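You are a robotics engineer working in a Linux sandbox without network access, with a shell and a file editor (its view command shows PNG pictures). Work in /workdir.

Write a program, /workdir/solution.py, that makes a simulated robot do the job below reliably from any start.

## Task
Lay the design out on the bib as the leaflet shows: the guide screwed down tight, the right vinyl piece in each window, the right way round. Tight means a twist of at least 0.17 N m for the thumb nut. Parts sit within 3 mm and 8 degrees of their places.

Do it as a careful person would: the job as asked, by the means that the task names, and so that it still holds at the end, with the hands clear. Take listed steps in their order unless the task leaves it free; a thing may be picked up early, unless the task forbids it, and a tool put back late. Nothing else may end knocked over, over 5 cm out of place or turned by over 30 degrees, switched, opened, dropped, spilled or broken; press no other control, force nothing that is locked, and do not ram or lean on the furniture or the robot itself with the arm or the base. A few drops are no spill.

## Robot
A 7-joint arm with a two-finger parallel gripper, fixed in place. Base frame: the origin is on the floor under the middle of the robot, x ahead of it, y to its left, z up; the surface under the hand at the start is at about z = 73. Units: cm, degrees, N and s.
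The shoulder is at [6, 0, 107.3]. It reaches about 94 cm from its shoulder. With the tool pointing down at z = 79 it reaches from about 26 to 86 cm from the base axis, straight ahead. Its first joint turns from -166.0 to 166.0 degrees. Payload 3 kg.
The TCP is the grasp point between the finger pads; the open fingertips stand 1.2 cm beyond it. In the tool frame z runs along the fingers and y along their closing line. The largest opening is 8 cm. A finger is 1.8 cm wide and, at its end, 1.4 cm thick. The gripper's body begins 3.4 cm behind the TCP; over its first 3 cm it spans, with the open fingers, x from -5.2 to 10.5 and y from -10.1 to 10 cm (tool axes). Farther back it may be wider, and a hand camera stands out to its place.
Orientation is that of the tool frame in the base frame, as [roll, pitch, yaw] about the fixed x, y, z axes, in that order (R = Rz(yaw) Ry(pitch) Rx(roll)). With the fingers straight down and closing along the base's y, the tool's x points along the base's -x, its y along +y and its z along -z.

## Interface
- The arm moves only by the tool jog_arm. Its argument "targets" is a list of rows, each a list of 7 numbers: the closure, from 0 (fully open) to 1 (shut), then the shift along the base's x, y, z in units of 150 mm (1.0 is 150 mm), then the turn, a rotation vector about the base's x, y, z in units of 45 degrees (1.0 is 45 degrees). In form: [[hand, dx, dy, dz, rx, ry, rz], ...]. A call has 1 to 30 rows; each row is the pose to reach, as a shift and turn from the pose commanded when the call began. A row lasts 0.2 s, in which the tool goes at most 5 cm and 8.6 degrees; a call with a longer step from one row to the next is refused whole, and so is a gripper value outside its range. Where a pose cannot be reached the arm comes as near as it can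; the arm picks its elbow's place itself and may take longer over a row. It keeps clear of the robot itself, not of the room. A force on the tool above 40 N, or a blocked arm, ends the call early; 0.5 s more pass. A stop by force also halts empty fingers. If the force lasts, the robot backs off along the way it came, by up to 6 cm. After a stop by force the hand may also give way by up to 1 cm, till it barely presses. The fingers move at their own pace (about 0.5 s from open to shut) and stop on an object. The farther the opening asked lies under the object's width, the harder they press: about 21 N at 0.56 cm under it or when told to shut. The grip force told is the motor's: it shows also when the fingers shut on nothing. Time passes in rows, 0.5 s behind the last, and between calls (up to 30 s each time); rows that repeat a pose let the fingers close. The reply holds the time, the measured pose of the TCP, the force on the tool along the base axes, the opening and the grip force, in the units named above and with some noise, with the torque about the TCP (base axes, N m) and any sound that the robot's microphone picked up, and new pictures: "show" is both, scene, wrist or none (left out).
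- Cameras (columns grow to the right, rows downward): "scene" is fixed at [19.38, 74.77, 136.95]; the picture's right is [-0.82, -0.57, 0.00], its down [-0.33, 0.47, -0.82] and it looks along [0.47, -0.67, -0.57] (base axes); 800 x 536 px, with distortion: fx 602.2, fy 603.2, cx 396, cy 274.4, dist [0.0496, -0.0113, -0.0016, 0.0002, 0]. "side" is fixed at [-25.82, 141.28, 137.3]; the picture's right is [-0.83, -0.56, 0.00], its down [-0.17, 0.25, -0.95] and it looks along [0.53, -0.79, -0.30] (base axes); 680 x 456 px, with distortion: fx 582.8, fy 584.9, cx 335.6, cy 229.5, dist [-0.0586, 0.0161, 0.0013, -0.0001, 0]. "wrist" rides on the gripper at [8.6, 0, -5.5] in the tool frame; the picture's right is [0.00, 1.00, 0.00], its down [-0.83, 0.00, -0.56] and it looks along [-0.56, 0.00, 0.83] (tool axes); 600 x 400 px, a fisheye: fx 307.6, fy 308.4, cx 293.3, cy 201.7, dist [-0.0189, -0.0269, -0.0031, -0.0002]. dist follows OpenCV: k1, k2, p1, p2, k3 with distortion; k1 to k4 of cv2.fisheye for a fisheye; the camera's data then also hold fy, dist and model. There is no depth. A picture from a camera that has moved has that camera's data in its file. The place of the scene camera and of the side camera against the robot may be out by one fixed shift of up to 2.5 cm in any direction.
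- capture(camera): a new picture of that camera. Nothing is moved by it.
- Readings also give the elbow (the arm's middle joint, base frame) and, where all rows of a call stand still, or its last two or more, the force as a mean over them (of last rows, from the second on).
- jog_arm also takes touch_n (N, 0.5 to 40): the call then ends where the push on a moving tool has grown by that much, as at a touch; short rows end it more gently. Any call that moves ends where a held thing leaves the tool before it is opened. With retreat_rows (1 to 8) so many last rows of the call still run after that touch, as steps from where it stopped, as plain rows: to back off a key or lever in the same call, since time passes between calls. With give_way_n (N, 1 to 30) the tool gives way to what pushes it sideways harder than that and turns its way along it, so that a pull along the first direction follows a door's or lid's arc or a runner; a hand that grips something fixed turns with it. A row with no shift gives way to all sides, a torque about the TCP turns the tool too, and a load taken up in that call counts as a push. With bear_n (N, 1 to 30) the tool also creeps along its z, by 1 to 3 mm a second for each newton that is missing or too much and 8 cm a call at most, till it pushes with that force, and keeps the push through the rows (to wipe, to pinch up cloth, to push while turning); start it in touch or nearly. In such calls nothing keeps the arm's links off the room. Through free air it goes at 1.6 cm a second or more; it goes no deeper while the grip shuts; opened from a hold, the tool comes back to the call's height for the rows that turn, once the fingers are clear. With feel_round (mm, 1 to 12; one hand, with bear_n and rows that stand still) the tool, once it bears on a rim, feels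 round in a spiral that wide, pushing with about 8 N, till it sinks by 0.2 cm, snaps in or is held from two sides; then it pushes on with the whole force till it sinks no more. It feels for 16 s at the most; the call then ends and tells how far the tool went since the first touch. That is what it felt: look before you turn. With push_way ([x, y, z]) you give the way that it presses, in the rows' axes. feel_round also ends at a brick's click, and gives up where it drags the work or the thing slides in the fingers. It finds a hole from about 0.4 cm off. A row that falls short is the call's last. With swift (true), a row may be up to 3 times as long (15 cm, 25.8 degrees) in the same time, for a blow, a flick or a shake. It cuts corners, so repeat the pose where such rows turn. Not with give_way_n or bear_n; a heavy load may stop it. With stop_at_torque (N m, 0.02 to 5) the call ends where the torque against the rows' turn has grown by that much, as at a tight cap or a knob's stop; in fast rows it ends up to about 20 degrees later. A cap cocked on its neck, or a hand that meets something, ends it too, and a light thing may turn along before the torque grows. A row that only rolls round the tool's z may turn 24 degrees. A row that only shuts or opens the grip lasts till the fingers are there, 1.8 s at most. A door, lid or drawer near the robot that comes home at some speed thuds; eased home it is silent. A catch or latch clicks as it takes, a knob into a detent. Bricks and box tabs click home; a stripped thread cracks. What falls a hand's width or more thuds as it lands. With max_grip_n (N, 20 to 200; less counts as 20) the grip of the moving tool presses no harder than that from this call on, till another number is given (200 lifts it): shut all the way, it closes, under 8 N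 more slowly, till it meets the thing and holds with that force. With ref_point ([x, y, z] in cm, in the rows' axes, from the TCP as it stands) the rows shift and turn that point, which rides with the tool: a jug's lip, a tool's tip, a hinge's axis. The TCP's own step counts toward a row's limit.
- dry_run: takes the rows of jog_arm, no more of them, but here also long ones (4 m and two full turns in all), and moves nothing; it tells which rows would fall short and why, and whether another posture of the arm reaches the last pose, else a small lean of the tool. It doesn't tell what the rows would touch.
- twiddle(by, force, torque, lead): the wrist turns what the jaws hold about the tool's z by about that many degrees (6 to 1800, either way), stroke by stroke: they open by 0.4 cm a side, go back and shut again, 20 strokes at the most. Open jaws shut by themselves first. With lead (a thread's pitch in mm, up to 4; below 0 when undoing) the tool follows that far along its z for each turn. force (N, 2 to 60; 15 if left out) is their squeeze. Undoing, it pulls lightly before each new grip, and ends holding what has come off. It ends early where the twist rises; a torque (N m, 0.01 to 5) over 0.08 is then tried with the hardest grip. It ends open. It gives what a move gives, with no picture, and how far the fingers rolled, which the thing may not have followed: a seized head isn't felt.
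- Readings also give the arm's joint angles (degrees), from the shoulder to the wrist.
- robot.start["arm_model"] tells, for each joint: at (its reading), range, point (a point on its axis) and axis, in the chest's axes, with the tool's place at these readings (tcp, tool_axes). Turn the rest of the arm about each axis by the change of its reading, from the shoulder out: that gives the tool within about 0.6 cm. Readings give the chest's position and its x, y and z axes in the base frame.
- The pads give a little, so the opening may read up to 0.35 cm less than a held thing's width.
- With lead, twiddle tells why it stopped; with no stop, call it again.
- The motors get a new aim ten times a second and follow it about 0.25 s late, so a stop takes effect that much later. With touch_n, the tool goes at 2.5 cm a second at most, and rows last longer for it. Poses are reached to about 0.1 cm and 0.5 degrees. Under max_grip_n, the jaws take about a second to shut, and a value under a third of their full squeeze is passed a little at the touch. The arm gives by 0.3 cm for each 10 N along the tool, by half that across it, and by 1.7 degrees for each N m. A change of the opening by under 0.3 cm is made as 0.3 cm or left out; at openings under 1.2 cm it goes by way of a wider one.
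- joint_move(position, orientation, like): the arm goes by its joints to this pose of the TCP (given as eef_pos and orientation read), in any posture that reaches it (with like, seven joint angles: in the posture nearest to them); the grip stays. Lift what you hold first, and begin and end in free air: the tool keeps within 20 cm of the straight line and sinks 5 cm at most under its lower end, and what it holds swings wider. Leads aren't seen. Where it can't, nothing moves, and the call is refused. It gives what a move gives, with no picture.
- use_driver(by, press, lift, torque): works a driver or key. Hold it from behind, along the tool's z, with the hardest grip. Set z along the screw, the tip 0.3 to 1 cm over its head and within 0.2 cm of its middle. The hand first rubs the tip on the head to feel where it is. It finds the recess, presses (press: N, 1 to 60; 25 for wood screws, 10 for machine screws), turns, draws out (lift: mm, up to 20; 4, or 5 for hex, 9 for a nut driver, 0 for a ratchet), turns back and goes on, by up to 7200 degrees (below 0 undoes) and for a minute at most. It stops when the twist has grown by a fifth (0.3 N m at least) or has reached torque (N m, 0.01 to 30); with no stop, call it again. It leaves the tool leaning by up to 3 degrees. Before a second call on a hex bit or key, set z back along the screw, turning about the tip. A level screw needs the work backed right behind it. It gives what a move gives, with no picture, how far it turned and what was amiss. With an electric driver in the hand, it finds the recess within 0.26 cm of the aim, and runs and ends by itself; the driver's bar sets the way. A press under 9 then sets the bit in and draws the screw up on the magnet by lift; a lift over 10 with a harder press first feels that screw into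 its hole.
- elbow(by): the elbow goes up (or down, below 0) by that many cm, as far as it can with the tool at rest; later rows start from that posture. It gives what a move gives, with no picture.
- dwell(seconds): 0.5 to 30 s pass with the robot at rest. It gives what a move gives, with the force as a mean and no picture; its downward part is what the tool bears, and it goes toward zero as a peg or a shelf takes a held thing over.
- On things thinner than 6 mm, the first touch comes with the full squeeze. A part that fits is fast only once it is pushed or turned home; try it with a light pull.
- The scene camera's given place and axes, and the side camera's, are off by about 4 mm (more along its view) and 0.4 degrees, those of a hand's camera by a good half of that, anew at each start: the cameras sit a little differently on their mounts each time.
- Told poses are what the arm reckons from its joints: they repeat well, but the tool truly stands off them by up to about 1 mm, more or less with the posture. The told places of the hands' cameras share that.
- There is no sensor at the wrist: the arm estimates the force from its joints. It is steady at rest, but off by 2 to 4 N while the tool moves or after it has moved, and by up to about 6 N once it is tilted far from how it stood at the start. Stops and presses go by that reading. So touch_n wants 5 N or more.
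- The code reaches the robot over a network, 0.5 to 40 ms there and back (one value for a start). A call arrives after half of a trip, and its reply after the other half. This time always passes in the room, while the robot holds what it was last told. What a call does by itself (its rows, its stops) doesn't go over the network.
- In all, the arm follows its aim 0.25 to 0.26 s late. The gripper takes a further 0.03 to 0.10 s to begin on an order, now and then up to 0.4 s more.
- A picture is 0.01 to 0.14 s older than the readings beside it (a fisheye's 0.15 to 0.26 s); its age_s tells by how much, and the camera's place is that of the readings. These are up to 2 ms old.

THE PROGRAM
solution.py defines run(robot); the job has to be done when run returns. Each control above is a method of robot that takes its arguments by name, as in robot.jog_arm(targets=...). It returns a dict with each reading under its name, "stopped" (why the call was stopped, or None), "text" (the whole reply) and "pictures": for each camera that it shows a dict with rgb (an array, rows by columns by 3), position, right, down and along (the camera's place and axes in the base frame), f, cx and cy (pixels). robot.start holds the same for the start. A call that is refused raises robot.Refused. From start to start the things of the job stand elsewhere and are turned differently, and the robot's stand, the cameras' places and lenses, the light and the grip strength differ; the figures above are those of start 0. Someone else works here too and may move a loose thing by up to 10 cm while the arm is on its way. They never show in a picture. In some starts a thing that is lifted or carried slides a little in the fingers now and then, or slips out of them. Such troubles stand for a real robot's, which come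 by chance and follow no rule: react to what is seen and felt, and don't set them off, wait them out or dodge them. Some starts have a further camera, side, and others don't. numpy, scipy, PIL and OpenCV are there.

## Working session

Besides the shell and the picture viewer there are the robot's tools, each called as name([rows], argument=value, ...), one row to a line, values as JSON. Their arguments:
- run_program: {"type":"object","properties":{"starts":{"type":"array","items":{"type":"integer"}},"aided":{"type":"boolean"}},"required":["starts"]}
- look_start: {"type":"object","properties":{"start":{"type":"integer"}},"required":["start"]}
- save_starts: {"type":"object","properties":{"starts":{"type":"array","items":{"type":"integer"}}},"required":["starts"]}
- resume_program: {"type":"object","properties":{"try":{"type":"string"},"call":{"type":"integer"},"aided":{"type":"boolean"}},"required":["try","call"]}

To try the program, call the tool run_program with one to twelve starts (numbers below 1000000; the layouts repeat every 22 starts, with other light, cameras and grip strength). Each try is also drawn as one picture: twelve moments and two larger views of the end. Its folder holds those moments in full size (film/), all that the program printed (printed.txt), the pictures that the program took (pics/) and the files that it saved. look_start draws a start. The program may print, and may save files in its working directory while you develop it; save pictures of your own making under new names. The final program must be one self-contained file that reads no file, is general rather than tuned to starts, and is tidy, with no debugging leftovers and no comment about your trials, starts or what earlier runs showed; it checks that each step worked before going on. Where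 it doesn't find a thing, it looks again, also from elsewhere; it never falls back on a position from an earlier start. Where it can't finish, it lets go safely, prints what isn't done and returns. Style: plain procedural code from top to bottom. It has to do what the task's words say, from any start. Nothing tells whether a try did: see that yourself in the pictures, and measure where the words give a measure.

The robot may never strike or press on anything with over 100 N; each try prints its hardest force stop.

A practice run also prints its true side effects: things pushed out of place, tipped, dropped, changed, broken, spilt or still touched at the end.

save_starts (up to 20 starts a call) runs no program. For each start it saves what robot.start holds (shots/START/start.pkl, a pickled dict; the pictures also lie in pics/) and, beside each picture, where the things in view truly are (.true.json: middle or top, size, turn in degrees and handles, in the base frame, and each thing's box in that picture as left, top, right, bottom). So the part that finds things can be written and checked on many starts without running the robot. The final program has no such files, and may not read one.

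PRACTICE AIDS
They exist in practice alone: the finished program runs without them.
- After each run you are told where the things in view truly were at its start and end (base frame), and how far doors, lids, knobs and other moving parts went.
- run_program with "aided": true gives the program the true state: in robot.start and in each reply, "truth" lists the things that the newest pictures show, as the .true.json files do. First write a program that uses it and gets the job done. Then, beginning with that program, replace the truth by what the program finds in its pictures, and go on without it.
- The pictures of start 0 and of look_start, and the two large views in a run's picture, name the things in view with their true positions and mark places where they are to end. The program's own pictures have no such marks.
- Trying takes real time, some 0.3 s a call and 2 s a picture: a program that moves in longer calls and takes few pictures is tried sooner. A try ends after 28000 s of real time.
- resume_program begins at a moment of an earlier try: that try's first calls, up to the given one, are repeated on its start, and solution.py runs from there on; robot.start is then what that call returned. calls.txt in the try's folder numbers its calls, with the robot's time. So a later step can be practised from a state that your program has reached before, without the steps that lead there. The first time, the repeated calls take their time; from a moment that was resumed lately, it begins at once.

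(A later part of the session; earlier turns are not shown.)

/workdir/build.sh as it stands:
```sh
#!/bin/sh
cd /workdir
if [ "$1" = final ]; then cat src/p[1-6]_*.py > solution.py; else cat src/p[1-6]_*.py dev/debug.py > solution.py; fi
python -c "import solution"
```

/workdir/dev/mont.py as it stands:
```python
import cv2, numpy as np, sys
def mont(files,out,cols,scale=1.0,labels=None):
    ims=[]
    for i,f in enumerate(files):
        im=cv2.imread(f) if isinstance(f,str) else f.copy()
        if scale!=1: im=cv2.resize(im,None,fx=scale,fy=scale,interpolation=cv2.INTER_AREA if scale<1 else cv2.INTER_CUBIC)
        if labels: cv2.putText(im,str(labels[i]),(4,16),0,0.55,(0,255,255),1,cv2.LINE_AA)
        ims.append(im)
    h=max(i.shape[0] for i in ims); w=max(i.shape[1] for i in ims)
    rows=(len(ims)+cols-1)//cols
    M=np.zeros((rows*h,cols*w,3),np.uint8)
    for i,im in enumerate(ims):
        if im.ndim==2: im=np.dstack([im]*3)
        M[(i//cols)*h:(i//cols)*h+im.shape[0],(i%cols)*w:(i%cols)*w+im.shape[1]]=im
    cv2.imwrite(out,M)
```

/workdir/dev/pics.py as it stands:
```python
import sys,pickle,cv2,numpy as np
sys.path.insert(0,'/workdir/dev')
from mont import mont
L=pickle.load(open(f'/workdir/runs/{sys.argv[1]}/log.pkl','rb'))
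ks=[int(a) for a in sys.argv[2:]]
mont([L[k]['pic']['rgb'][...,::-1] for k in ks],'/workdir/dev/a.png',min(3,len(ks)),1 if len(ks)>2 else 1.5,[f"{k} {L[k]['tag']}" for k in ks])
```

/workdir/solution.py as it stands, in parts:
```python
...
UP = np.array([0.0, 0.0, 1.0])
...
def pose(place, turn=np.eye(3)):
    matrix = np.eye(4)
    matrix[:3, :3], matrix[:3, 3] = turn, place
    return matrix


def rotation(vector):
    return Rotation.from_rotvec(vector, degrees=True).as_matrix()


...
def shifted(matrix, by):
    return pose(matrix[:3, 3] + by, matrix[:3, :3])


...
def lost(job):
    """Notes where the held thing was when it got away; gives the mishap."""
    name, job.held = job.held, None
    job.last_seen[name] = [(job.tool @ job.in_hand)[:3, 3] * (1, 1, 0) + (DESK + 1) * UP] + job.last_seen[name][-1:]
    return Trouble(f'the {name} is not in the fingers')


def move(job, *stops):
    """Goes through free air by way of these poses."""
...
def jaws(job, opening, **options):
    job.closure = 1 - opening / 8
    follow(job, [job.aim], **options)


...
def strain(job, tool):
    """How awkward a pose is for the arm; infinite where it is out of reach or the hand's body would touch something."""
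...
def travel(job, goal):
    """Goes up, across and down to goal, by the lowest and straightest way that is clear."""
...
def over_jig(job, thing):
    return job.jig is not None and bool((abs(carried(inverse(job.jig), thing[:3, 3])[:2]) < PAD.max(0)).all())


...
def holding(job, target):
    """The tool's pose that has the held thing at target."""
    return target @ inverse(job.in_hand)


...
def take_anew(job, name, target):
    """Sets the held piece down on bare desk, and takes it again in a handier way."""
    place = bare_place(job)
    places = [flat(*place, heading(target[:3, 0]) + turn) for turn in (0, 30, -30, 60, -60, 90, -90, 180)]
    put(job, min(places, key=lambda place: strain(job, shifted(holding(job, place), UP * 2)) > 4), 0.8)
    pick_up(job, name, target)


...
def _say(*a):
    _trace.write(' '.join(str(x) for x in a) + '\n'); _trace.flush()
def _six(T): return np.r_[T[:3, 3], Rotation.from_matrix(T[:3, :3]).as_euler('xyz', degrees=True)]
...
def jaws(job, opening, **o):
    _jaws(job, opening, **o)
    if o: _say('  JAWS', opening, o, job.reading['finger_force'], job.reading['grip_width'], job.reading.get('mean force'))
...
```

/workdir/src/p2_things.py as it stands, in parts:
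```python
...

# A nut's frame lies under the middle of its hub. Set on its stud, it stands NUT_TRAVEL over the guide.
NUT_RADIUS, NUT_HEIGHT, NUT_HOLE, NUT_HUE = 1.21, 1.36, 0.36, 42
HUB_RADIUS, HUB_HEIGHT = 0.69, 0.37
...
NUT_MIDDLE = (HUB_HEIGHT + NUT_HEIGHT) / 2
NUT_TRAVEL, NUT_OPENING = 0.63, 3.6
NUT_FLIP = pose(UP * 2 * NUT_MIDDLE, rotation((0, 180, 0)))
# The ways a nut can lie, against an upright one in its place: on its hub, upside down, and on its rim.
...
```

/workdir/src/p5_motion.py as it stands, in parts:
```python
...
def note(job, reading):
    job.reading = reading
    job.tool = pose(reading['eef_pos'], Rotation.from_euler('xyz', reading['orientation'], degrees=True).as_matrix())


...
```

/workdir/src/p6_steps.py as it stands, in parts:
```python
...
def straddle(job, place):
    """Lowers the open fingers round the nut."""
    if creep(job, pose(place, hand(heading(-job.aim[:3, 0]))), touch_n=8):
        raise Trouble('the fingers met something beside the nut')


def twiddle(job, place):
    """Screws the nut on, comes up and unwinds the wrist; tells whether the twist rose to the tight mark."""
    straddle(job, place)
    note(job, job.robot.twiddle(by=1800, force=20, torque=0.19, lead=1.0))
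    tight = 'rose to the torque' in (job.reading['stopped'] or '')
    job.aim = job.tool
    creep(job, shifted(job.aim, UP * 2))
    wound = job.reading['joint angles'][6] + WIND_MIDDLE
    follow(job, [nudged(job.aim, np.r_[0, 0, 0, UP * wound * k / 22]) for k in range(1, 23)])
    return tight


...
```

```bash
cd /workdir && python - <<'EOF'
def sub(path, old, new):
    s = open(path).read()
    assert s.count(old) == 1, (path, old, s.count(old))
    open(path, 'w').write(s.replace(old, new))
sub('src/p6_steps.py', '''    """Screws the nut on, comes up and unwinds the wrist; tells whether the twist rose to the tight mark."""
    straddle(job, place)
    note(job, job.robot.twiddle(by=1800, force=20, torque=0.19, lead=1.0))
''', '''    """Screws the nut on, comes up and unwinds the wrist; tells whether the twist rose to the tight mark.

    It aims a little over that mark, unless the grip has proved too weak for that.
    """
    straddle(job, place)
    note(job, job.robot.twiddle(by=1800, force=20, torque=TIGHT + 0.01 * max(0, 2 - job.attempt), lead=1.0))
''')
sub('src/p2_things.py', "NUT_TRAVEL, NUT_OPENING = 0.63, 3.6\n", "NUT_TRAVEL, NUT_OPENING, TIGHT = 0.63, 3.6, 0.17\n")
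sub('src/p2_things.py', "# A nut's frame lies under the middle of its hub. Set on its stud, it stands NUT_TRAVEL over the guide.\n",
 "# A nut's frame lies under the middle of its hub. Set on its stud, it stands NUT_TRAVEL over the guide. TIGHT is in N m.\n")
EOF
awk 'length>120' src/*.py; for f in runs/03[3-9]_*/printed.txt runs/04[0-4]_*/printed.txt; do m=$(grep Mishap $f | sed 's/Mishap: the //' | uniq -c | tr -s ' ' | tr '\n' ';'); [ -n "$m" ] && echo "$(dirname $f | cut -d/ -f2) $m" | cut -c1-230; done; ls -d runs/03[3-9]_* runs/04[0-4]_* | wc -l
```

```text
033_start110  1 L does not go down into its place.;
033_start114  1 nut is no longer where it was.;
033_start115  1 nut is no longer where it was.;
033_start116  1 L does not seem to lie in its window.;
033_start122  1 guide is no longer where it was.; 4 fingers met something beside the guide.; 8 flower is out of reach.;
033_start123  1 U is no longer where it was.;
034_start122  1 nut is no longer where it was.; 1 diamond is not in the fingers.;
034_start134  1 nut is no longer where it was.;
034_start139  1 flower is not in the fingers.;
034_start140  1 nut is no longer where it was.;
034_start146  1 nut is not in the fingers.;
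034_start148  1 guide does not sit on both studs.;
034_start151  1 nut is not in the fingers.;
034_start153  1 fingers met something beside the guide.;
041_start201  1 C is no longer where it was.;
041_start203  1 U does not go down into its place.;
041_start205  1 flower is no longer where it was.;
041_start206  1 C is no longer where it was.;
041_start208  1 nut is not in the fingers.;
041_start210  1 K is no longer where it was.;
041_start211  1 nut is not in the fingers.; 1 nut is no longer where it was.;
042_start212  1 guide is not in the fingers.; 1 nut is not in the fingers.; 1 L is no longer where it was.; 1 L is not in the fingers.; 1 C is not in the fingers.; 1 heart is not in the fingers.; 1 diamond is not in the fingers.; 
042_start213  1 guide is not in the fingers.; 1 nut is not in the fingers.; 1 nut does not sit on its stud.; 3 nut does not get tight.; 1 nut does not sit on its stud.; 2 nut does not get tight.; 1 nut is no longer where it was.;
042_start214  1 guide is not in the fingers.; 1 nut is not in the fingers.; 1 L is not in the fingers.; 1 C is not in the fingers.; 1 heart is not in the fingers.; 1 diamond is not in the fingers.; 2 diamond is no longer where it 
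042_start215  1 guide is not in the fingers.; 1 nut is not in the fingers.; 1 guide is no longer where it was.; 1 nut is no longer where it was.; 1 arm does not get the nut over its place.; 1 nut does not go down into its place.; 
042_start216  1 guide is not in the fingers.; 1 nut is not in the fingers.; 1 L is not in the fingers.; 1 C is not in the fingers.; 1 heart is not in the fingers.; 1 diamond is not in the fingers.;
042_start217  1 guide is not in the fingers.; 1 nut is not in the fingers.; 1 L is not in the fingers.; 1 C is not in the fingers.; 1 heart is not in the fingers.; 1 diamond is not in the fingers.; 7 diamond is nowhere to be seen.
043_start2201  1 nut is not in the fingers.; 8 nut is nowhere to be seen.;
043_start2202  1 nut does not get tight.; 1 diamond is no longer where it was.;
043_start2204  1 U is no longer where it was.;
043_start2206  1 nut is not in the fingers.;
043_start2208  1 nut is no longer where it was.; 1 nut does not go down into its place.;
044_start2202  1 nut is no longer where it was.;
044_start2208  1 U is no longer where it was.;
59
```

```bash
cd /workdir && ./build.sh && rm -rf src_bak_053 && cp -r src src_bak_053
```

```text
(no output)
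```

run_program(starts=[2211,2212,2213,2214,2215,2216,2217,2218,2219,2220,2221,115])

```text
start 2211: the program ran to its end; ended at 1376 s after 561 calls; force stops 0; side effects: none; picture: runs/053_start2211/film.png
truly, at the start (base frame, cm): pressing jig middle [71.0, 13.4, 75.0], turned -90.0 degrees; vinyl letter middle [59.7, -23.8, 74.5], turned -118.0 degrees; vinyl letter middle [44.9, -8.4, 74.0], turned 97.0 degrees; vinyl heart motif middle [66.4, -10.8, 74.5], turned -80.0 degrees; vinyl letter middle [66.4, -18.0, 74.5], turned -94.0 degrees; vinyl letter middle [74.9, -16.3, 74.5], turned -38.0 degrees; vinyl diamond motif middle [82.8, -15.4, 74.5], turned 21.0 degrees; vinyl letter middle [81.8, -27.4, 74.5], turned -15.0 degrees; vinyl flower motif middle [82.0, -8.9, 74.5], turned 110.0 degrees; placement guide middle [68.9, 50.4, 75.0], turned 178.0 degrees; thumb nut middle [66.3, 38.7, 74.2], turned -155.0 degrees; thumb nut middle [74.8, 37.0, 74.2], turned -175.0 degrees; vinyl star motif middle [59.2, -18.0, 74.5], turned -98.0 degrees; transfer tray middle [70.0, -18.0, 73.6], turned -90.0 degrees
truly, at the end (base frame, cm): pressing jig middle [71.0, 13.4, 75.0], turned -90.0 degrees; vinyl letter middle [74.3, 9.8, 76.4], turned -90.0 degrees; vinyl letter middle [74.3, 17.0, 76.4], turned -90.0 degrees; vinyl heart motif middle [68.0, 13.4, 76.4], turned -90.0 degrees; vinyl letter middle [74.3, 6.3, 76.4], turned -89.0 degrees; vinyl letter middle [74.2, 20.7, 76.4], turned -90.0 degrees; vinyl diamond motif middle [69.3, 9.8, 76.4], turned -90.0 degrees; vinyl letter middle [74.2, 13.4, 76.4], turned -90.0 degrees; vinyl flower motif middle [69.2, 17.0, 76.4], turned -90.0 degrees; placement guide middle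 [72.4, 13.4, 76.9], turned -90.0 degrees; thumb nut middle [66.5, 3.2, 76.5], turned 179.0 degrees; thumb nut middle [66.5, 23.6, 76.5], turned 167.0 degrees; vinyl star motif middle [59.2, -18.0, 74.5], turned -98.0 degrees; transfer tray middle [70.0, -18.0, 73.6], turned -90.0 degrees
Mishap: the L is no longer where it was.
Mishap: the C is not in the fingers.
Done.

start 2212: the program ran to its end; ended at 1326 s after 533 calls; force stops 0; side effects: none; picture: runs/053_start2212/film.png
truly, at the start (base frame, cm): pressing jig middle [61.8, 0.2, 75.0], turned -172.0 degrees; vinyl letter middle [49.3, -33.4, 74.0], turned -114.0 degrees; vinyl letter middle [57.4, -26.4, 74.5], turned -73.0 degrees; vinyl heart motif middle [67.6, -26.8, 74.5], turned -95.0 degrees; vinyl letter middle [64.9, -35.2, 74.5], turned 4.0 degrees; vinyl letter middle [79.0, -31.7, 74.5], turned 46.0 degrees; vinyl diamond motif middle [80.4, -25.4, 74.5], turned 79.0 degrees; vinyl letter middle [72.7, -41.9, 74.5], turned 52.0 degrees; vinyl flower motif middle [80.6, -39.5, 74.5], turned -111.0 degrees; placement guide middle [70.0, 35.1, 75.0], turned -180.0 degrees; thumb nut middle [68.0, 23.5, 74.2], turned 117.0 degrees; thumb nut middle [81.4, 22.3, 74.2], turned 28.0 degrees; vinyl star motif middle [59.2, -33.0, 74.5], turned -98.0 degrees; vinyl ring motif middle [66.4, -40.2, 74.5], turned -85.0 degrees; transfer tray middle [70.0, -33.0, 73.6], turned -90.0 degrees
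truly, at the end (base frame, cm): pressing jig middle [61.7, 0.2, 75.0], turned -172.0 degrees; vinyl letter middle [58.5, -3.3, 76.4], turned -172.0 degrees; vinyl letter middle [65.7, -2.4, 76.4], turned -172.0 degrees; vinyl heart motif middle [61.2, 3.2, 76.4], turned -173.0 degrees; vinyl letter middle [55.0, -3.8, 76.4], turned -172.0 degrees; vinyl letter middle [69.3, -2.0, 76.4], turned -173.0 degrees; vinyl diamond motif middle [58.0, 1.6, 76.4], turned -172.0 degrees; vinyl letter middle [62.1, -2.8, 76.4], turned -172.0 degrees; vinyl flower motif middle [65.0, 2.5, 76.4], turned -172.0 degrees; placement guide middle [61.9, -1.1, 76.9], turned -173.0 degrees; thumb nut middle [71.2, 6.0, 76.5], turned 116.0 degrees; thumb nut middle [51.0, 3.3, 76.5], turned 48.0 degrees; vinyl star motif middle [59.2, -33.0, 74.5], turned -98.0 degrees; transfer tray middle [70.0, -33.0, 73.6], turned -90.0 degrees
Done.

start 2213: the program ran to its end; ended at 1305 s after 527 calls; force stops 0; side effects: none; picture: runs/053_start2213/film.png
truly, at the start (base frame, cm): pressing jig middle [65.9, 5.5, 75.0], turned 171.0 degrees; vinyl letter middle [43.3, -27.4, 74.0], turned -140.0 degrees; vinyl letter middle [57.8, -37.4, 74.5], turned -115.0 degrees; vinyl heart motif middle [67.7, -29.4, 74.5], turned 172.0 degrees; vinyl letter middle [82.3, -30.7, 74.5], turned -9.0 degrees; vinyl letter middle [64.6, -20.5, 74.5], turned 156.0 degrees; vinyl diamond motif middle [73.3, -23.3, 74.5], turned -83.0 degrees; vinyl letter middle [75.3, -36.3, 74.5], turned 35.0 degrees; vinyl flower motif middle [80.5, -22.8, 74.5], turned 26.0 degrees; placement guide middle [71.3, 42.8, 75.0], turned 179.0 degrees; thumb nut middle [66.0, 30.6, 74.2],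 turned 89.0 degrees; thumb nut middle [81.6, 31.3, 74.2], turned -117.0 degrees; vinyl star motif middle [59.2, -28.0, 74.5], turned -98.0 degrees
truly, at the end (base frame, cm): pressing jig middle [65.8, 5.5, 75.0], turned 171.0 degrees; vinyl letter middle [61.7, 2.9, 76.4], turned 172.0 degrees; vinyl letter middle [68.9, 1.9, 76.4], turned 171.0 degrees; vinyl heart motif middle [66.3, 8.5, 76.4], turned 171.0 degrees; vinyl letter middle [58.2, 3.4, 76.4], turned 171.0 degrees; vinyl letter middle [72.5, 1.3, 76.4], turned 171.0 degrees; vinyl diamond motif middle [62.6, 7.9, 76.4], turned 171.0 degrees; vinyl letter middle [65.3, 2.3, 76.4], turned 171.0 degrees; vinyl flower motif middle [69.7, 6.8, 76.4], turned 171.0 degrees; placement guide middle [65.6, 4.1, 76.9], turned 171.0 degrees; thumb nut middle [76.6, 8.4, 76.5], turned 59.0 degrees; thumb nut middle [56.4, 11.5, 76.5], turned -93.0 degrees; vinyl star motif middle [59.2, -28.0, 74.5], turned -98.0 degrees
Done.

start 2214: the program ran to its end; ended at 1334 s after 538 calls; force stops 0; side effects: none; picture: runs/053_start2214/film.png
truly, at the start (base frame, cm): pressing jig middle [58.7, 0.3, 75.0], turned -12.0 degrees; vinyl letter middle [49.6, -20.7, 74.0], turned 33.0 degrees; vinyl letter middle [49.2, -32.2, 74.0], turned 7.0 degrees; vinyl heart motif middle [69.1, -18.3, 74.5], turned -19.0 degrees; vinyl letter middle [66.4, -28.0, 74.5], turned -94.0 degrees; vinyl letter middle [78.5, -22.0, 74.5], turned -55.0 degrees; vinyl diamond motif middle [73.6, -28.0, 74.5], turned -87.0 degrees; vinyl letter middle [75.9, -37.8, 74.5], turned 69.0 degrees; vinyl flower motif middle [82.7, -35.8, 74.5], turned 83.0 degrees; placement guide middle [69.3, 42.6,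 75.0], turned 177.0 degrees; thumb nut middle [56.0, 22.1, 73.7], turned 152.0 degrees; thumb nut middle [73.8, 30.1, 74.2], turned 87.0 degrees; guide tray middle [69.2, 39.5, 73.6], turned -93.0 degrees
truly, at the end (base frame, cm): pressing jig middle [58.6, 0.3, 75.0], turned -12.0 degrees; vinyl letter middle [62.8, 2.8, 76.4], turned -12.0 degrees; vinyl letter middle [55.7, 4.3, 76.4], turned -12.0 degrees; vinyl heart motif middle [57.9, -2.5, 76.4], turned -12.0 degrees; vinyl letter middle [66.4, 2.0, 76.4], turned -12.0 degrees; vinyl letter middle [52.2, 5.0, 76.4], turned -12.0 degrees; vinyl diamond motif middle [61.7, -2.1, 76.4], turned -12.0 degrees; vinyl letter middle [59.2, 3.5, 76.4], turned -12.0 degrees; vinyl flower motif middle [54.7, -0.6, 76.4], turned -12.0 degrees; placement guide middle [58.9, 1.7, 76.9], turned -12.0 degrees; thumb nut middle [67.6, -6.2, 76.5], turned 125.0 degrees; thumb nut middle [47.7, -1.9, 76.5], turned 47.0 degrees; vinyl star motif middle [59.2, -28.0, 74.5], turned -98.0 degrees; transfer tray middle [70.0, -28.0, 73.6], turned -90.0 degrees
Mishap: the C is no longer where it was.
Done.

start 2215: the program ran to its end; ended at 1370 s after 584 calls; force stops 0; side effects: none; picture: runs/053_start2215/film.png
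truly, at the start (base frame, cm): pressing jig middle [67.6, 9.5, 75.0], turned -91.0 degrees; vinyl letter middle [45.4, -30.1, 74.0], turned -129.0 degrees; vinyl letter middle [59.2, -30.2, 74.5], turned -87.0 degrees; vinyl heart motif middle [80.7, -28.8, 74.5], turned -126.0 degrees; vinyl letter middle [65.5, -19.4, 74.5], turned 103.0 degrees; vinyl letter middle [82.3, -17.3, 74.5], turned -134.0 degrees; vinyl diamond motif middle [72.7, -24.3, 74.5], turned 86.0 degrees; vinyl letter middle [73.6, -30.2, 74.5], turned -80.0 degrees; vinyl flower motif middle [74.7, -13.7, 74.5], turned 131.0 degrees; placement guide middle [68.0, 44.4, 75.0], turned -2.0 degrees; thumb nut middle [63.3, 34.0, 74.2], turned 88.0 degrees; thumb nut middle [69.7, 32.5, 74.2], turned 174.0 degrees; vinyl star motif middle [59.2, -23.0, 74.5], turned -98.0 degrees; vinyl ring motif middle [66.4, -30.2, 74.5], turned -85.0 degrees; transfer tray middle [70.0, -23.0, 73.6], turned -90.0 degrees
truly, at the end (base frame, cm): pressing jig middle [67.5, 9.5, 75.0], turned -91.0 degrees; vinyl letter middle [70.5, 5.7, 76.4], turned -91.0 degrees; vinyl letter middle [70.8, 13.0, 76.4], turned -91.0 degrees; vinyl heart motif middle [64.5, 9.6, 76.4], turned -91.0 degrees; vinyl letter middle [70.4, 2.1, 76.4], turned -92.0 degrees; vinyl letter middle [70.9, 16.5, 76.4], turned -92.0 degrees; vinyl diamond motif middle [65.6, 6.0, 76.4], turned -91.0 degrees; vinyl letter middle [70.6, 9.3, 76.4], turned -91.0 degrees; vinyl flower motif middle [65.7, 13.1, 76.4], turned -91.0 degrees; placement guide middle [68.9, 9.4, 76.9], turned -92.0 degrees; thumb nut middle [62.7, -0.6, 76.5], turned 54.0 degrees; thumb nut middle [63.2, 19.8, 76.5], turned 150.0 degrees; vinyl star motif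 middle [59.2, -23.0, 74.5], turned -98.0 degrees
Mishap: the nut is not in the fingers.
Mishap: the heart is not in the fingers.
Done.

start 2216: the program ran to its end; ended at 1292 s after 541 calls; force stops 0; side effects: none; picture: runs/053_start2216/film.png
truly, at the start (base frame, cm): pressing jig middle [66.9, 14.3, 75.0], turned -98.0 degrees; vinyl letter middle [47.7, -17.6, 74.0], turned 173.0 degrees; vinyl letter middle [59.2, -25.2, 74.5], turned -87.0 degrees; vinyl heart motif middle [63.5, -11.0, 74.5], turned -164.0 degrees; vinyl letter middle [66.4, -18.0, 74.5], turned -94.0 degrees; vinyl letter middle [81.0, -23.4, 74.5], turned -42.0 degrees; vinyl diamond motif middle [76.8, -10.9, 74.5], turned -156.0 degrees; vinyl letter middle [73.6, -25.2, 74.5], turned -80.0 degrees; vinyl flower motif middle [73.8, -18.5, 74.5], turned 38.0 degrees; placement guide middle [71.8, 52.9, 75.0], turned -179.0 degrees; thumb nut middle [61.3, 39.1, 74.2], turned 56.0 degrees; thumb nut middle [74.8, 39.8, 74.2], turned 179.0 degrees; vinyl star motif middle [59.2, -18.0, 74.5], turned -98.0 degrees; vinyl ring motif middle [66.4, -25.2, 74.5], turned -85.0 degrees; transfer tray middle [70.0, -18.0, 73.6], turned -90.0 degrees
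truly, at the end (base frame, cm): pressing jig middle [66.8, 14.4, 75.0], turned -98.0 degrees; vinyl letter middle [69.5, 10.4, 76.4], turned -98.0 degrees; vinyl letter middle [70.5, 17.5, 76.4], turned -98.0 degrees; vinyl heart motif middle [63.7, 14.8, 76.4], turned -98.0 degrees; vinyl letter middle [68.9, 6.8, 76.4], turned -98.0 degrees; vinyl letter middle [70.9, 21.0, 76.4], turned -98.0 degrees; vinyl diamond motif middle [64.4, 11.1, 76.4], turned -98.0 degrees; vinyl letter middle [70.0, 13.9, 76.4], turned -98.0 degrees; vinyl flower motif middle [65.4, 18.2, 76.4], turned -98.0 degrees; placement guide middle [68.2, 14.1, 76.9], turned -98.0 degrees; thumb nut middle [60.9, 4.9, 76.5], turned 5.0 degrees; thumb nut middle [63.8, 25.1, 76.5], turned -179.0 degrees; vinyl star motif middle [59.2, -18.0, 74.5], turned -98.0 degrees
Mishap: the Y is no longer where it was.
Done.

start 2217: the program ran to its end; ended at 1339 s after 533 calls; force stops 0; side effects: none; picture: runs/053_start2217/film.png
truly, at the start (base frame, cm): pressing jig middle [67.3, 7.9, 75.0], turned -177.0 degrees; vinyl letter middle [48.9, -15.6, 74.0], turned -66.0 degrees; vinyl letter middle [58.0, -32.8, 74.5], turned -43.0 degrees; vinyl heart motif middle [67.3, -20.4, 74.5], turned 88.0 degrees; vinyl letter middle [76.9, -17.6, 74.5], turned -59.0 degrees; vinyl letter middle [83.0, -17.1, 74.5], turned -45.0 degrees; vinyl diamond motif middle [73.6, -23.0, 74.5], turned -87.0 degrees; vinyl letter middle [77.5, -28.4, 74.5], turned -165.0 degrees; vinyl flower motif middle [80.8, -23.0, 74.5], turned -94.0 degrees; placement guide middle [70.0, 45.1, 75.0], turned -180.0 degrees; thumb nut middle [66.6, 30.6, 74.2], turned 47.0 degrees; thumb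 nut middle [78.6, 32.2, 74.2], turned 69.0 degrees; vinyl star motif middle [59.2, -23.0, 74.5], turned -98.0 degrees
truly, at the end (base frame, cm): pressing jig middle [67.2, 7.9, 75.0], turned -177.0 degrees; vinyl letter middle [63.8, 4.5, 76.4], turned -177.0 degrees; vinyl letter middle [71.1, 5.0, 76.4], turned -177.0 degrees; vinyl heart motif middle [67.2, 11.0, 76.4], turned -177.0 degrees; vinyl letter middle [60.3, 4.3, 76.4], turned -177.0 degrees; vinyl letter middle [74.6, 5.1, 76.4], turned -177.0 degrees; vinyl diamond motif middle [63.5, 9.5, 76.4], turned -177.0 degrees; vinyl letter middle [67.4, 4.7, 76.4], turned -177.0 degrees; vinyl flower motif middle [70.7, 9.9, 76.4], turned -177.0 degrees; placement guide middle [67.4, 6.5, 76.9], turned -177.0 degrees; thumb nut middle [56.8, 11.8, 76.5], turned 9.0 degrees; thumb nut middle [77.2, 13.0, 76.5], turned 73.0 degrees; vinyl star motif middle [59.2, -23.0, 74.5], turned -98.0 degrees; transfer tray middle [70.0, -23.0, 73.6], turned -90.0 degrees
Done.

start 2218: the program ran to its end; ended at 1306 s after 535 calls; force stops 0; side effects: none; picture: runs/053_start2218/film.png
truly, at the start (base frame, cm): pressing jig middle [59.4, -2.3, 75.0], turned -179.0 degrees; vinyl letter middle [59.7, -27.2, 74.5], turned 23.0 degrees; vinyl letter middle [48.9, -27.9, 74.0], turned 9.0 degrees; vinyl heart motif middle [69.8, -28.1, 74.5], turned 148.0 degrees; vinyl letter middle [83.4, -40.3, 74.5], turned -19.0 degrees; vinyl letter middle [80.1, -26.8, 74.5], turned 152.0 degrees; vinyl diamond motif middle [73.7, -36.1, 74.5], turned 30.0 degrees; vinyl letter middle [73.5, -42.6, 74.5], turned 0.0 degrees; vinyl flower motif middle [65.7, -34.5, 74.5], turned 114.0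 degrees; placement guide middle [69.2, 35.5, 75.0], turned 178.0 degrees; thumb nut middle [58.0, 22.5, 74.2], turned 126.0 degrees; thumb nut middle [82.9, 23.7, 74.2], turned 126.0 degrees; vinyl star motif middle [59.2, -33.0, 74.5], turned -98.0 degrees
truly, at the end (base frame, cm): pressing jig middle [59.4, -2.3, 75.0], turned -179.0 degrees; vinyl letter middle [55.9, -5.6, 76.4], turned -179.0 degrees; vinyl letter middle [63.1, -5.4, 76.4], turned -179.0 degrees; vinyl heart motif middle [59.3, 0.8, 76.4], turned -179.0 degrees; vinyl letter middle [52.2, -5.6, 76.4], turned -179.0 degrees; vinyl letter middle [66.7, -5.4, 76.4], turned -179.0 degrees; vinyl diamond motif middle [55.8, -0.6, 76.4], turned -179.0 degrees; vinyl letter middle [59.5, -5.5, 76.4], turned -180.0 degrees; vinyl flower motif middle [62.9, -0.4, 76.4], turned -178.0 degrees; placement guide middle [59.5, -3.7, 76.9], turned -179.0 degrees; thumb nut middle [49.1, 2.0, 76.5], turned 77.0 degrees; thumb nut middle [69.5, 2.4, 76.5], turned 156.0 degrees; vinyl star motif middle [59.2, -33.0, 74.5], turned -98.0 degrees; transfer tray middle [70.0, -33.0, 73.6], turned -90.0 degrees
Done.

start 2219: the program ran to its end; ended at 1382 s after 568 calls; force stops 0; side effects: none; picture: runs/053_start2219/film.png
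truly, at the start (base frame, cm): pressing jig middle [67.9, 4.1, 75.0], turned -93.0 degrees; vinyl letter middle [48.8, -29.3, 74.0], turned -2.0 degrees; vinyl letter middle [57.2, -34.5, 74.5], turned 154.0 degrees; vinyl heart motif middle [79.3, -20.7, 74.5], turned -78.0 degrees; vinyl letter middle [65.2, -27.0, 74.5], turned -148.0 degrees; vinyl letter middle [72.8, -29.1, 74.5], turned 6.0 degrees; vinyl diamond motif middle [83.2, -28.1, 74.5], turned -143.0 degrees; vinyl letter middle [73.3, -18.7, 74.5], turned 128.0 degrees; vinyl flower motif middle [81.0, -35.5, 74.5], turned 141.0 degrees; placement guide middle [69.1, 41.5, 75.0], turned 179.0 degrees; thumb nut middle [65.4, 28.4, 74.2], turned 107.0 degrees; thumb nut middle [69.6, 29.2, 74.2], turned 2.0 degrees; vinyl star motif middle [59.2, -28.0, 74.5], turned -98.0 degrees
truly, at the end (base frame, cm): pressing jig middle [67.9, 4.1, 75.0], turned -93.0 degrees; vinyl letter middle [70.8, 0.3, 76.4], turned -94.0 degrees; vinyl letter middle [71.3, 7.6, 76.4], turned -93.0 degrees; vinyl heart motif middle [64.9, 4.3, 76.4], turned -93.0 degrees; vinyl letter middle [70.6, -3.2, 76.4], turned -93.0 degrees; vinyl letter middle [71.6, 11.2, 76.4], turned -93.0 degrees; vinyl diamond motif middle [65.9, 0.6, 76.4], turned -93.0 degrees; vinyl letter middle [71.1, 4.0, 76.4], turned -93.0 degrees; vinyl flower motif middle [66.3, 7.8, 76.4], turned -93.0 degrees; placement guide middle [69.3, 4.1, 76.9], turned -93.0 degrees; thumb nut middle [62.8, -5.8, 76.5], turned 45.0 degrees; thumb nut middle [63.9, 14.5, 76.5], turned -10.0 degrees; vinyl star motif middle [59.2, -28.0, 74.5], turned -98.0 degrees
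Mishap: the L is no longer where it was.
Mishap: the K is not in the fingers.
Done.

start 2220: the program ran to its end; ended at 1304 s after 529 calls; force stops 0; side effects: none; picture: runs/053_start2220/film.png
truly, at the start (base frame, cm): pressing jig middle [73.5, 0.6, 75.0], turned -89.0 degrees; vinyl letter middle [40.2, -25.7, 74.0], turned -60.0 degrees; vinyl letter middle [59.6, -27.6, 74.5], turned 175.0 degrees; vinyl heart motif middle [64.8, -26.8, 74.5], turned 178.0 degrees; vinyl letter middle [67.5, -33.3, 74.5], turned 113.0 degrees; vinyl letter middle [78.2, -22.5, 74.5], turned -87.0 degrees; vinyl diamond motif middle [74.6, -31.4, 74.5], turned 91.0 degrees; vinyl letter middle [77.9, -41.1, 74.5], turned -107.0 degrees; vinyl flower motif middle [83.6, -31.4, 74.5], turned -167.0 degrees; placement guide middle [69.0, 36.6, 75.0], turned -179.0 degrees; thumb nut middle [67.1, 24.5, 74.2], turned -121.0 degrees; thumb nut middle [78.2, 23.8, 74.2], turned 17.0 degrees; vinyl star motif middle [59.2, -33.0, 74.5], turned -98.0 degrees; transfer tray middle [70.0, -33.0, 73.6], turned -90.0 degrees; vinyl ring motif middle [66.4, -40.2, 74.5], turned -85.0 degrees
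truly, at the end (base frame, cm): pressing jig middle [73.4, 0.6, 75.0], turned -89.0 degrees; vinyl letter middle [76.6, -3.0, 76.4], turned -89.0 degrees; vinyl letter middle [76.5, 4.3, 76.4], turned -89.0 degrees; vinyl heart motif middle [70.4, 0.5, 76.4], turned -88.0 degrees; vinyl letter middle [76.7, -6.5, 76.4], turned -88.0 degrees; vinyl letter middle [76.4, 7.8, 76.4], turned -89.0 degrees; vinyl diamond motif middle [71.6, -3.0, 76.4], turned -89.0 degrees; vinyl letter middle [76.6, 0.6, 76.4], turned -89.0 degrees; vinyl flower motif middle [71.5, 4.2, 76.4], turned -88.0 degrees; placement guide middle [74.8, 0.6, 76.9], turned -89.0 degrees; thumb nut middle [69.2, -9.7, 76.5], turned -161.0 degrees; thumb nut middle [68.7, 10.7, 76.5], turned -55.0 degrees; vinyl star motif middle [59.2, -33.0, 74.5], turned -98.0 degrees
Done.

start 2221: the program ran to its end; ended at 1405 s after 579 calls; force stops 0; side effects: none; picture: runs/053_start2221/film.png
truly, at the start (base frame, cm): pressing jig middle [67.2, 16.6, 75.0], turned -5.0 degrees; vinyl letter middle [38.0, -15.1, 74.0], turned -1.0 degrees; vinyl letter middle [59.5, -6.1, 74.5], turned -179.0 degrees; vinyl heart motif middle [80.3, -3.3, 74.5], turned 115.0 degrees; vinyl letter middle [82.4, -18.8, 74.5], turned 175.0 degrees; vinyl letter middle [73.6, -5.8, 74.5], turned -98.0 degrees; vinyl diamond motif middle [76.9, -19.2, 74.5], turned -88.0 degrees; vinyl letter middle [80.9, -9.9, 74.5], turned 137.0 degrees; vinyl flower motif middle [67.6, -14.6, 74.5], turned -175.0 degrees; placement guide middle [70.0, 55.1, 75.0], turned -180.0 degrees; thumb nut middle [55.2, 36.8, 73.7], turned -106.0 degrees; thumb nut middle [69.2, 44.5, 74.2], turned -178.0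 degrees; vinyl star motif middle [59.2, -13.0, 74.5], turned -98.0 degrees; transfer tray middle [70.0, -13.0, 73.6], turned -90.0 degrees; vinyl ring motif middle [66.4, -20.2, 74.5], turned -85.0 degrees
truly, at the end (base frame, cm): pressing jig middle [67.1, 16.6, 75.0], turned -5.0 degrees; vinyl letter middle [71.0, 19.5, 76.4], turned -5.0 degrees; vinyl letter middle [63.9, 20.1, 76.4], turned -5.0 degrees; vinyl heart motif middle [67.0, 13.6, 76.4], turned -5.0 degrees; vinyl letter middle [74.6, 19.2, 76.4], turned -5.0 degrees; vinyl letter middle [60.4, 20.5, 76.4], turned -5.0 degrees; vinyl diamond motif middle [70.7, 14.5, 76.4], turned -5.0 degrees; vinyl letter middle [67.5, 19.9, 76.4], turned -6.0 degrees; vinyl flower motif middle [63.5, 15.2, 76.4], turned -5.0 degrees; placement guide middle [67.3, 18.0, 76.9], turned -5.0 degrees; thumb nut middle [76.9, 11.2, 76.5], turned -148.0 degrees; thumb nut middle [56.6, 13.0, 76.5], turned 178.0 degrees; vinyl star motif middle [59.2, -13.0, 74.5], turned -98.0 degrees; transfer tray middle [70.0, -13.0, 73.6], turned -90.0 degrees
Mishap: the fingers met something beside the guide.
Mishap: the fingers met something beside the nut.
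Done.

start 115: the program ran to its end; ended at 1359 s after 543 calls; force stops 0; side effects: none; picture: runs/053_start115/film.png
truly, at the start (base frame, cm): pressing jig middle [62.5, 0.4, 75.0], turned -160.0 degrees; vinyl letter middle [41.0, -34.7, 74.0], turned -83.0 degrees; vinyl letter middle [51.5, -34.6, 74.0], turned 100.0 degrees; vinyl heart motif middle [66.4, -25.8, 74.5], turned -80.0 degrees; vinyl letter middle [82.4, -37.8, 74.5], turned 46.0 degrees; vinyl letter middle [75.0, -23.0, 74.5], turned 166.0 degrees; vinyl diamond motif middle [69.9, -34.9, 74.5], turned -28.0 degrees; vinyl letter middle [77.0, -40.6, 74.5], turned -5.0 degrees; vinyl flower motif middle [83.3, -25.8, 74.5], turned 77.0 degrees; placement guide middle [71.2, 39.6, 75.0], turned 179.0 degrees; thumb nut middle [60.5, 29.1, 74.2], turned -92.0 degrees; thumb nut middle [80.0, 27.9, 74.2], turned -28.0 degrees; vinyl star motif middle [59.2, -33.0, 74.5], turned -98.0 degrees; vinyl ring motif middle [66.4, -40.2, 74.5], turned -85.0 degrees; transfer tray middle [70.0, -33.0, 73.6], turned -90.0 degrees
truly, at the end (base frame, cm): pressing jig middle [62.4, 0.4, 75.0], turned -160.0 degrees; vinyl letter middle [60.1, -3.8, 76.4], turned -161.0 degrees; vinyl letter middle [66.9, -1.4, 76.4], turned -161.0 degrees; vinyl heart motif middle [61.4, 3.3, 76.4], turned -161.0 degrees; vinyl letter middle [56.7, -5.0, 76.4], turned -160.0 degrees; vinyl letter middle [70.3, -0.2, 76.4], turned -160.0 degrees; vinyl diamond motif middle [58.5, 1.0, 76.4], turned -160.0 degrees; vinyl letter middle [63.4, -2.7, 76.4], turned -161.0 degrees; vinyl flower motif middle [65.2, 3.3, 76.4], turned -160.0 degrees; placement guide middle [62.9, -0.9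, 76.9], turned -161.0 degrees; thumb nut middle [51.3, 1.2, 76.5], turned -130.0 degrees; thumb nut middle [70.5, 8.1, 76.5], turned -7.0 degrees; vinyl star motif middle [59.2, -33.0, 74.5], turned -98.0 degrees
Mishap: the L is no longer where it was.
Done.
```

```bash
cd /workdir; grep -h RING runs/053_*/trace.txt | awk '{print $2}' | sort | tr '\n' ' '; echo; grep -c take_anew runs/053_*/trace.txt | grep -v ':0'; grep -h "tell_ends 2" -A2 runs/053_*/trace.txt | grep "measure" | awk '{print $6}' | sort | tr '\n' ' '; echo; grep -nE "!!|PRINT|PLAN (guide|nut)|==" runs/053_start2221/trace.txt | head -24 | cut -c1-210; grep -l "turn_over" runs/053_*/trace.txt
```

```text
0.009 0.009 0.009 0.009 0.009 0.009 0.010 0.010 0.010 0.010 0.010 0.010 0.010 0.011 0.011 0.011 0.011 0.011 0.011 0.012 0.012 0.012 0.013 0.014 0.014 0.016 
0.78 0.80 0.81 0.81 0.82 0.83 0.83 0.84 0.85 0.85 0.86 0.86 0.87 0.87 0.88 0.88 0.88 0.89 0.90 0.91 0.93 0.94 0.94 0.95 0.97 0.98 
1:== get_bearings () call 0 clock 0.0
12:== calibrate () call 26 clock 45.2
33:== seat_guide () call 60 clock 111.4
40:  PLAN guide (0, -6, 0)
47:  !! call 81 seat_guide>pick_up>creep>creep stopped in row 11: the force on the tool changed by as much  [0.07 0.05 1.78] None w 3.38 [70.8 96. ]
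49:PRINT Mishap: the fingers met something beside the guide.
56:  PLAN guide (25, -6, 0)
63:  !! call 102 seat_guide>pick_up>creep>creep stopped in row 18: the force on the tool changed by as much  [0.02 0.01 0.79] None w 3.43 [ 70.5 122.1]
85:== fasten ((-10.2, -5.8),) call 122 clock 231.0
111:  PLAN nut (40, 0, 0)
131:  !! call 154 fasten>put>creep>creep stopped in row 10: the force on the tool changed by as much  [ 0.03  0.02 -0.06] [-0.73, -0.48, -4.1] w 2.37 [44.6  4.7]
161:== fasten ((10.2, -5.8),) call 199 clock 537.9
187:  PLAN nut (230, 0, 0)
194:  !! call 221 fasten>take_nut>pick_up>creep>creep stopped in row 10: the force on the tool changed by as much  [0.05 0.03 0.97] None w 3.33 [54.  32.3]
196:PRINT Mishap: the fingers met something beside the nut.
222:  PLAN nut (80, 0, 0)
293:== lay_piece ('L',) call 304 clock 893.7
325:== lay_piece ('U',) call 338 clock 954.5
356:== lay_piece ('C',) call 371 clock 1014.0
387:== lay_piece ('K',) call 404 clock 1078.4
418:== lay_piece ('Y',) call 437 clock 1140.4
449:== lay_piece ('flower',) call 470 clock 1200.9
480:== lay_piece ('heart',) call 503 clock 1262.0
512:== lay_piece ('diamond',) call 537 clock 1325.7
```

```bash
cd /workdir && sed -n '34,64p;182,196p' runs/053_start2221/trace.txt | cut -c1-170
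```

```text
#17 call 65 seat_guide>find>look_at [  68.24   16.96   89.15  179.9   -10.2  -164.4 ] w 8.01 q3 -21.4
     fit jig_o measure 1 q 0.99 [67.25 16.73 72.94 -0.13 -0.09 -5.  ] d [-0.11 -0.05 -0.06] [-0.13 -0.08 -1.  ]
#18 call 68 seat_guide>look_at [  67.02   18.15   87.13 -179.9   -10.3   -74.7 ] w 8.01 q3 -10.6
     fit jig_o seat_guide 2 q 0.99 [67.26 16.74 72.93 -0.13 -0.09 -4.97] d [ 0.01  0.   -0.01] [ 0.   -0.    0.04]
#19 call 72 seat_guide>pick_up>find>look_at [  63.89   49.67   87.94 -179.7   -10.2  -139.3 ] w 8.01 q3 -10.2
     fit guide measure 1 q 0.99 [  69.96   55.31   73.77    0.09   -0.14 -179.98] d [0.12 0.07 0.07] [-0.09  0.14  0.02]
  PLAN guide (0, -6, 0)
#20 call 76 seat_guide>pick_up [  69.84   48.51   81.07 -179.8    -6.1     0.  ] w 3.38 q3 6.5
     fit guide measure 1 q 0.98 [ 69.98  55.32  73.79  -0.22   0.03 179.87] d [0.02 0.01 0.02] [ 0.3  -0.17 -0.15]
     fit guide pick_up 2 q 0.99 [ 69.97  55.32  73.77  -0.16  -0.01 179.94] d [ 0.01  0.01 -0.  ] [ 0.25 -0.12 -0.08]
#21 call 79 seat_guide>pick_up [  69.87   48.53   77.52 -179.8    -6.1     0.  ] w 3.38 q3 6.4
     fit guide measure 1 q 0.98 [ 69.98  55.28  73.8   -0.18   0.01 179.85] d [ 0.01 -0.04  0.03] [ 0.02 -0.02 -0.08]
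     fit guide pick_up 3 q 0.97 [ 69.97  55.31  73.78  -0.19  -0.04 179.91] d [ 0.   -0.01  0.01] [ 0.02  0.03 -0.03]
  !! call 81 seat_guide>pick_up>creep>creep stopped in row 11: the force on the tool changed by as much  [0.07 0.05 1.78] None w 3.38 [70.8 96. ]
  creep DOWN STOP [0.07 0.05 1.78] [ 0.1 -0.   0.1] None
PRINT Mishap: the fingers met something beside the guide.
#22 call 86 seat_guide>find>look_at [  67.18   16.19   89.1  -179.9    -5.1  -104.9 ] w 7.96 q3 -13.1
     fit jig_o measure 1 q 0.94 [67.25 16.73 72.92  0.08  0.07 -4.99] d [ 0.01 -0.   -0.08] [ 0.08  0.07 -0.99]
#23 call 89 seat_guide>look_at [ 66.96  18.11  87.13 179.7  -10.3  -74.7 ] w 7.96 q3 -11.2
     fit jig_o seat_guide 2 q 0.95 [67.25 16.74 72.92  0.08  0.07 -4.93] d [-0.01  0.    0.  ] [-0.   -0.    0.06]
#24 call 93 seat_guide>pick_up>find>look_at [ 65.72  51.77  88.05 179.9   -4.9  -79.  ] w 7.96 q3 -3.0
     fit guide measure 1 q 0.99 [ 69.99  55.33  73.75  -0.09  -0.11 179.95] d [0.03 0.02 0.05] [ 0.09  0.11 -0.05]
  PLAN guide (25, -6, 0)
#25 call 97 seat_guide>pick_up [  69.83   48.44   80.99 -179.9    -6.1    24.7 ] w 3.43 q3 11.4
     fit guide measure 1 q 0.98 [ 69.97  55.32  73.81  -0.05  -0.09 179.9 ] d [-0.02 -0.01  0.07] [-0.04 -0.02 -0.06]
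     fit guide pick_up 2 q 0.98 [ 69.97  55.32  73.8   -0.03  -0.09 179.92] d [-0.02 -0.01  0.05] [-0.06 -0.02 -0.03]
#26 call 100 seat_guide>pick_up [  69.85   48.42   77.58 -179.9    -6.1    24.7 ] w 3.43 q3 11.2
     fit guide measure 1 q 0.98 [ 69.98  55.3   73.82  -0.11  -0.09 179.9 ] d [ 0.01 -0.02  0.02] [ 0.07 -0.01 -0.02]
     fit guide pick_up 3 q 0.98 [ 69.97  55.31  73.81  -0.03  -0.1  179.92] d [ 0.   -0.01  0.01] [-0.01  0.01 -0.  ]
  !! call 102 seat_guide>pick_up>creep>creep stopped in row 18: the force on the tool changed by as much  [0.02 0.01 0.79] None w 3.43 [ 70.5 122.1]
  creep DOWN STOP [0.02 0.01 0.79] [-0.13  0.05  0.07] None
     fit nut_o measure 1 q 0.71 [  55.09   36.92   74.46 -173.87   -8.06   -0.69] d [-0.04 -0.02  0.04] [ 1.4  -2.31 -0.37]
#48 call 212 fasten>take_nut>pick_up>tell_ends>look_at [ 55.33  38.51  80.26 180.    12.3  -90.9 ] w 8.01 q3 19.0
     fit nut_o tell_ends 2 q 0.79 [  55.19   37.01   72.9    -2.66    2.63 -179.8 ] d [-0.14 -0.09  0.15] [-3.44  5.44  0.56]
  RING 0.011
     fit nut_o measure 2 q 0.78 [  55.17   37.     72.91   -2.13    1.42 -179.7 ] d [-0.02 -0.01  0.01] [-0.53  1.2   0.08]
  PLAN nut (230, 0, 0)
#49 call 216 fasten>take_nut>pick_up [  55.15   36.98   80.51 -180.      0.   -130.  ] w 3.33 q3 1.1
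     fit nut_o measure 1 q 0.88 [  55.15   36.95   72.93   -2.18    1.14 -179.67] d [-0.02 -0.04  0.02] [0.04 0.29 0.03]
     fit nut_o pick_up 2 q 0.75 [  55.2    37.01   72.83   -2.33    1.69 -179.88] d [ 0.03  0.02 -0.08] [ 0.19 -0.27 -0.18]
#50 call 219 fasten>take_nut>pick_up [  55.16   36.99   76.95 -180.      0.   -130.  ] w 3.33 q3 1.1
     fit nut_o measure 1 q 0.77 [  55.17   36.94   72.95   -1.57    2.45 -179.99] d [-0.03 -0.08  0.12] [-0.75 -0.76 -0.14]
     fit nut_o pick_up 3 q 0.74 [ 55.18  36.98  72.9   -2.33   2.01 179.65] d [-0.02 -0.03  0.07] [ 0.   -0.32 -0.47]
  !! call 221 fasten>take_nut>pick_up>creep>creep stopped in row 10: the force on the tool changed by as much  [0.05 0.03 0.97] None w 3.33 [54.  32.3]
  creep DOWN STOP [0.05 0.03 0.97] [ 0.    0.   -0.15] None
PRINT Mishap: the fingers met something beside the nut.
```

```bash
cd /workdir && python dev/pics.py 053_start2221 19 21 26 47 50 55 && echo ok
```

```text
ok
```

View /workdir/dev/a.png

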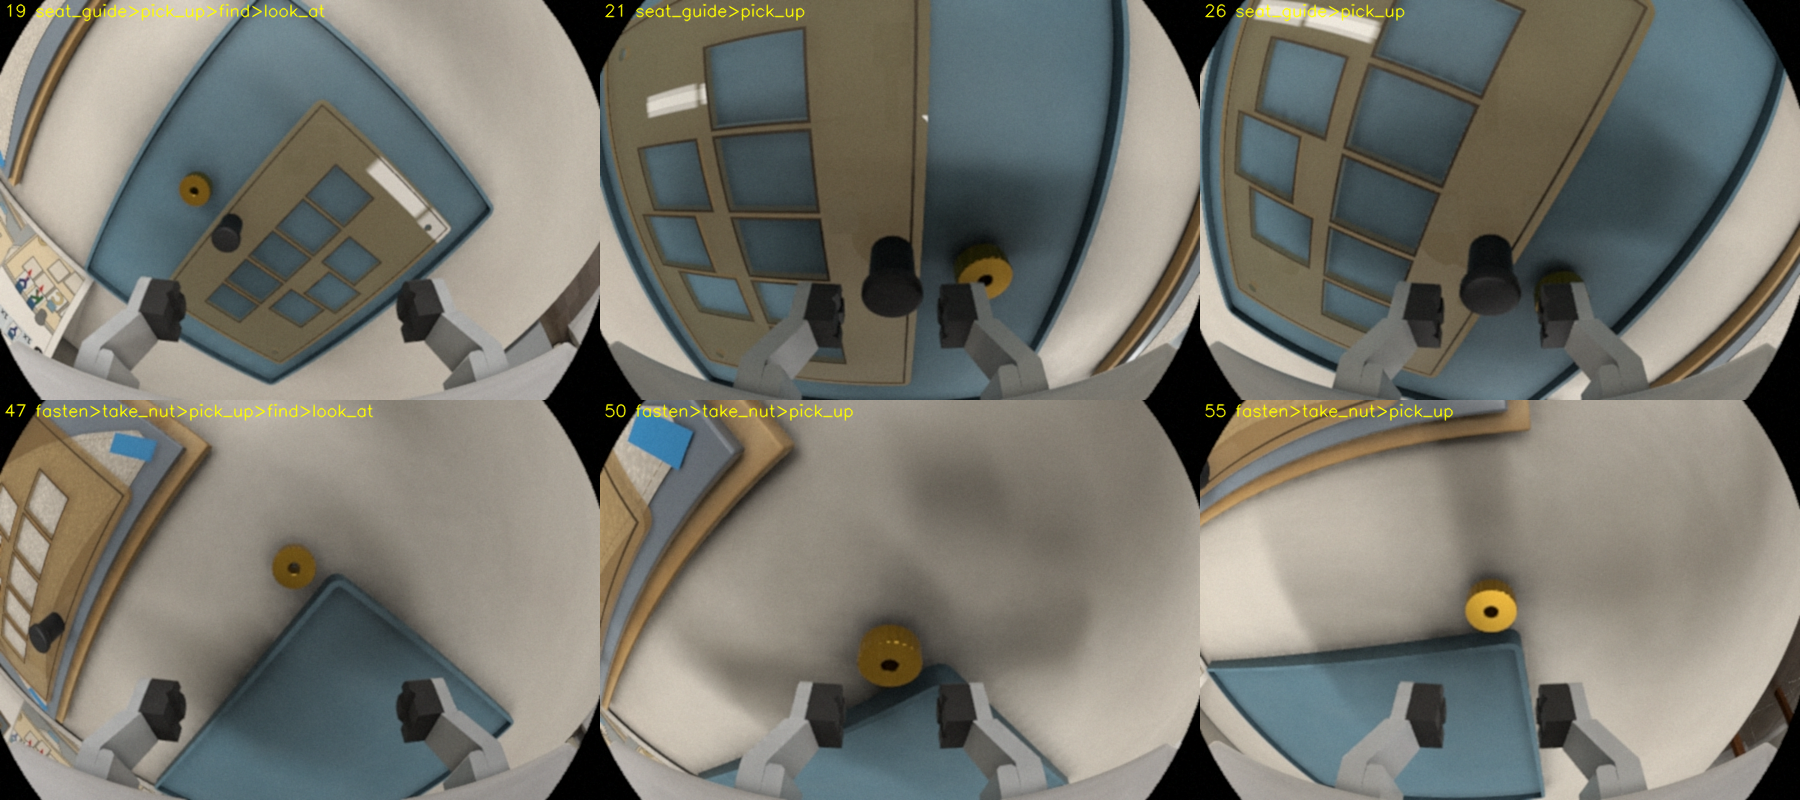

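```bash
cd /workdir && cat > dev/anew.py <<'EOF'


# ================================================================ development only: forced regrasps, staged nut drops
_pick, _put2 = pick_up, put
_ANEW = {'L', 'K', 'diamond'}
def pick_up(job, name, target):
    _pick(job, name, target)
    if name in _ANEW:
        _ANEW.discard(name)
        _say('  FORCED ANEW', name)
        take_anew(job, name, target)
_DROPS = [1, 1]
def put(job, target, height):
    if job.held != 'nut' or not over_jig(job, target) or len(_DROPS) + len(job.finished) != 2:
        return _put2(job, target, height)
    _DROPS.pop()
    rng = np.random.default_rng(int(job.reading['clock'] * 100))
    goal = shifted(holding(job, target), UP * (height + 1.5))
    travel(job, shifted(goal, (job.aim[:3, 3] - goal[:3, 3]) * (1, 1, 0) * rng.uniform(0.1, 1) + UP * 1))
    tilt = pose(job.aim[:3, 3] + UP * 2, job.aim[:3, :3] @ rotation((0, rng.uniform(15, 35), 0)))
    if strain(job, tilt) < np.inf: move(job, tilt)
    _say('  STAGED DROP', _six(job.tool @ job.in_hand))
    job.held = None
    jaws(job, 3.5)
    job.held = 'nut'
    _say('  AFTER', [(x['centre'], x['tilt']) for x in job.robot.capture(camera='scene').get('truth') or [] if 'nut' in x['name']])
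    raise lost(job)
EOF
./build.sh && cat dev/anew.py >> solution.py && python -c "import solution"
```

```text
(no output)
```

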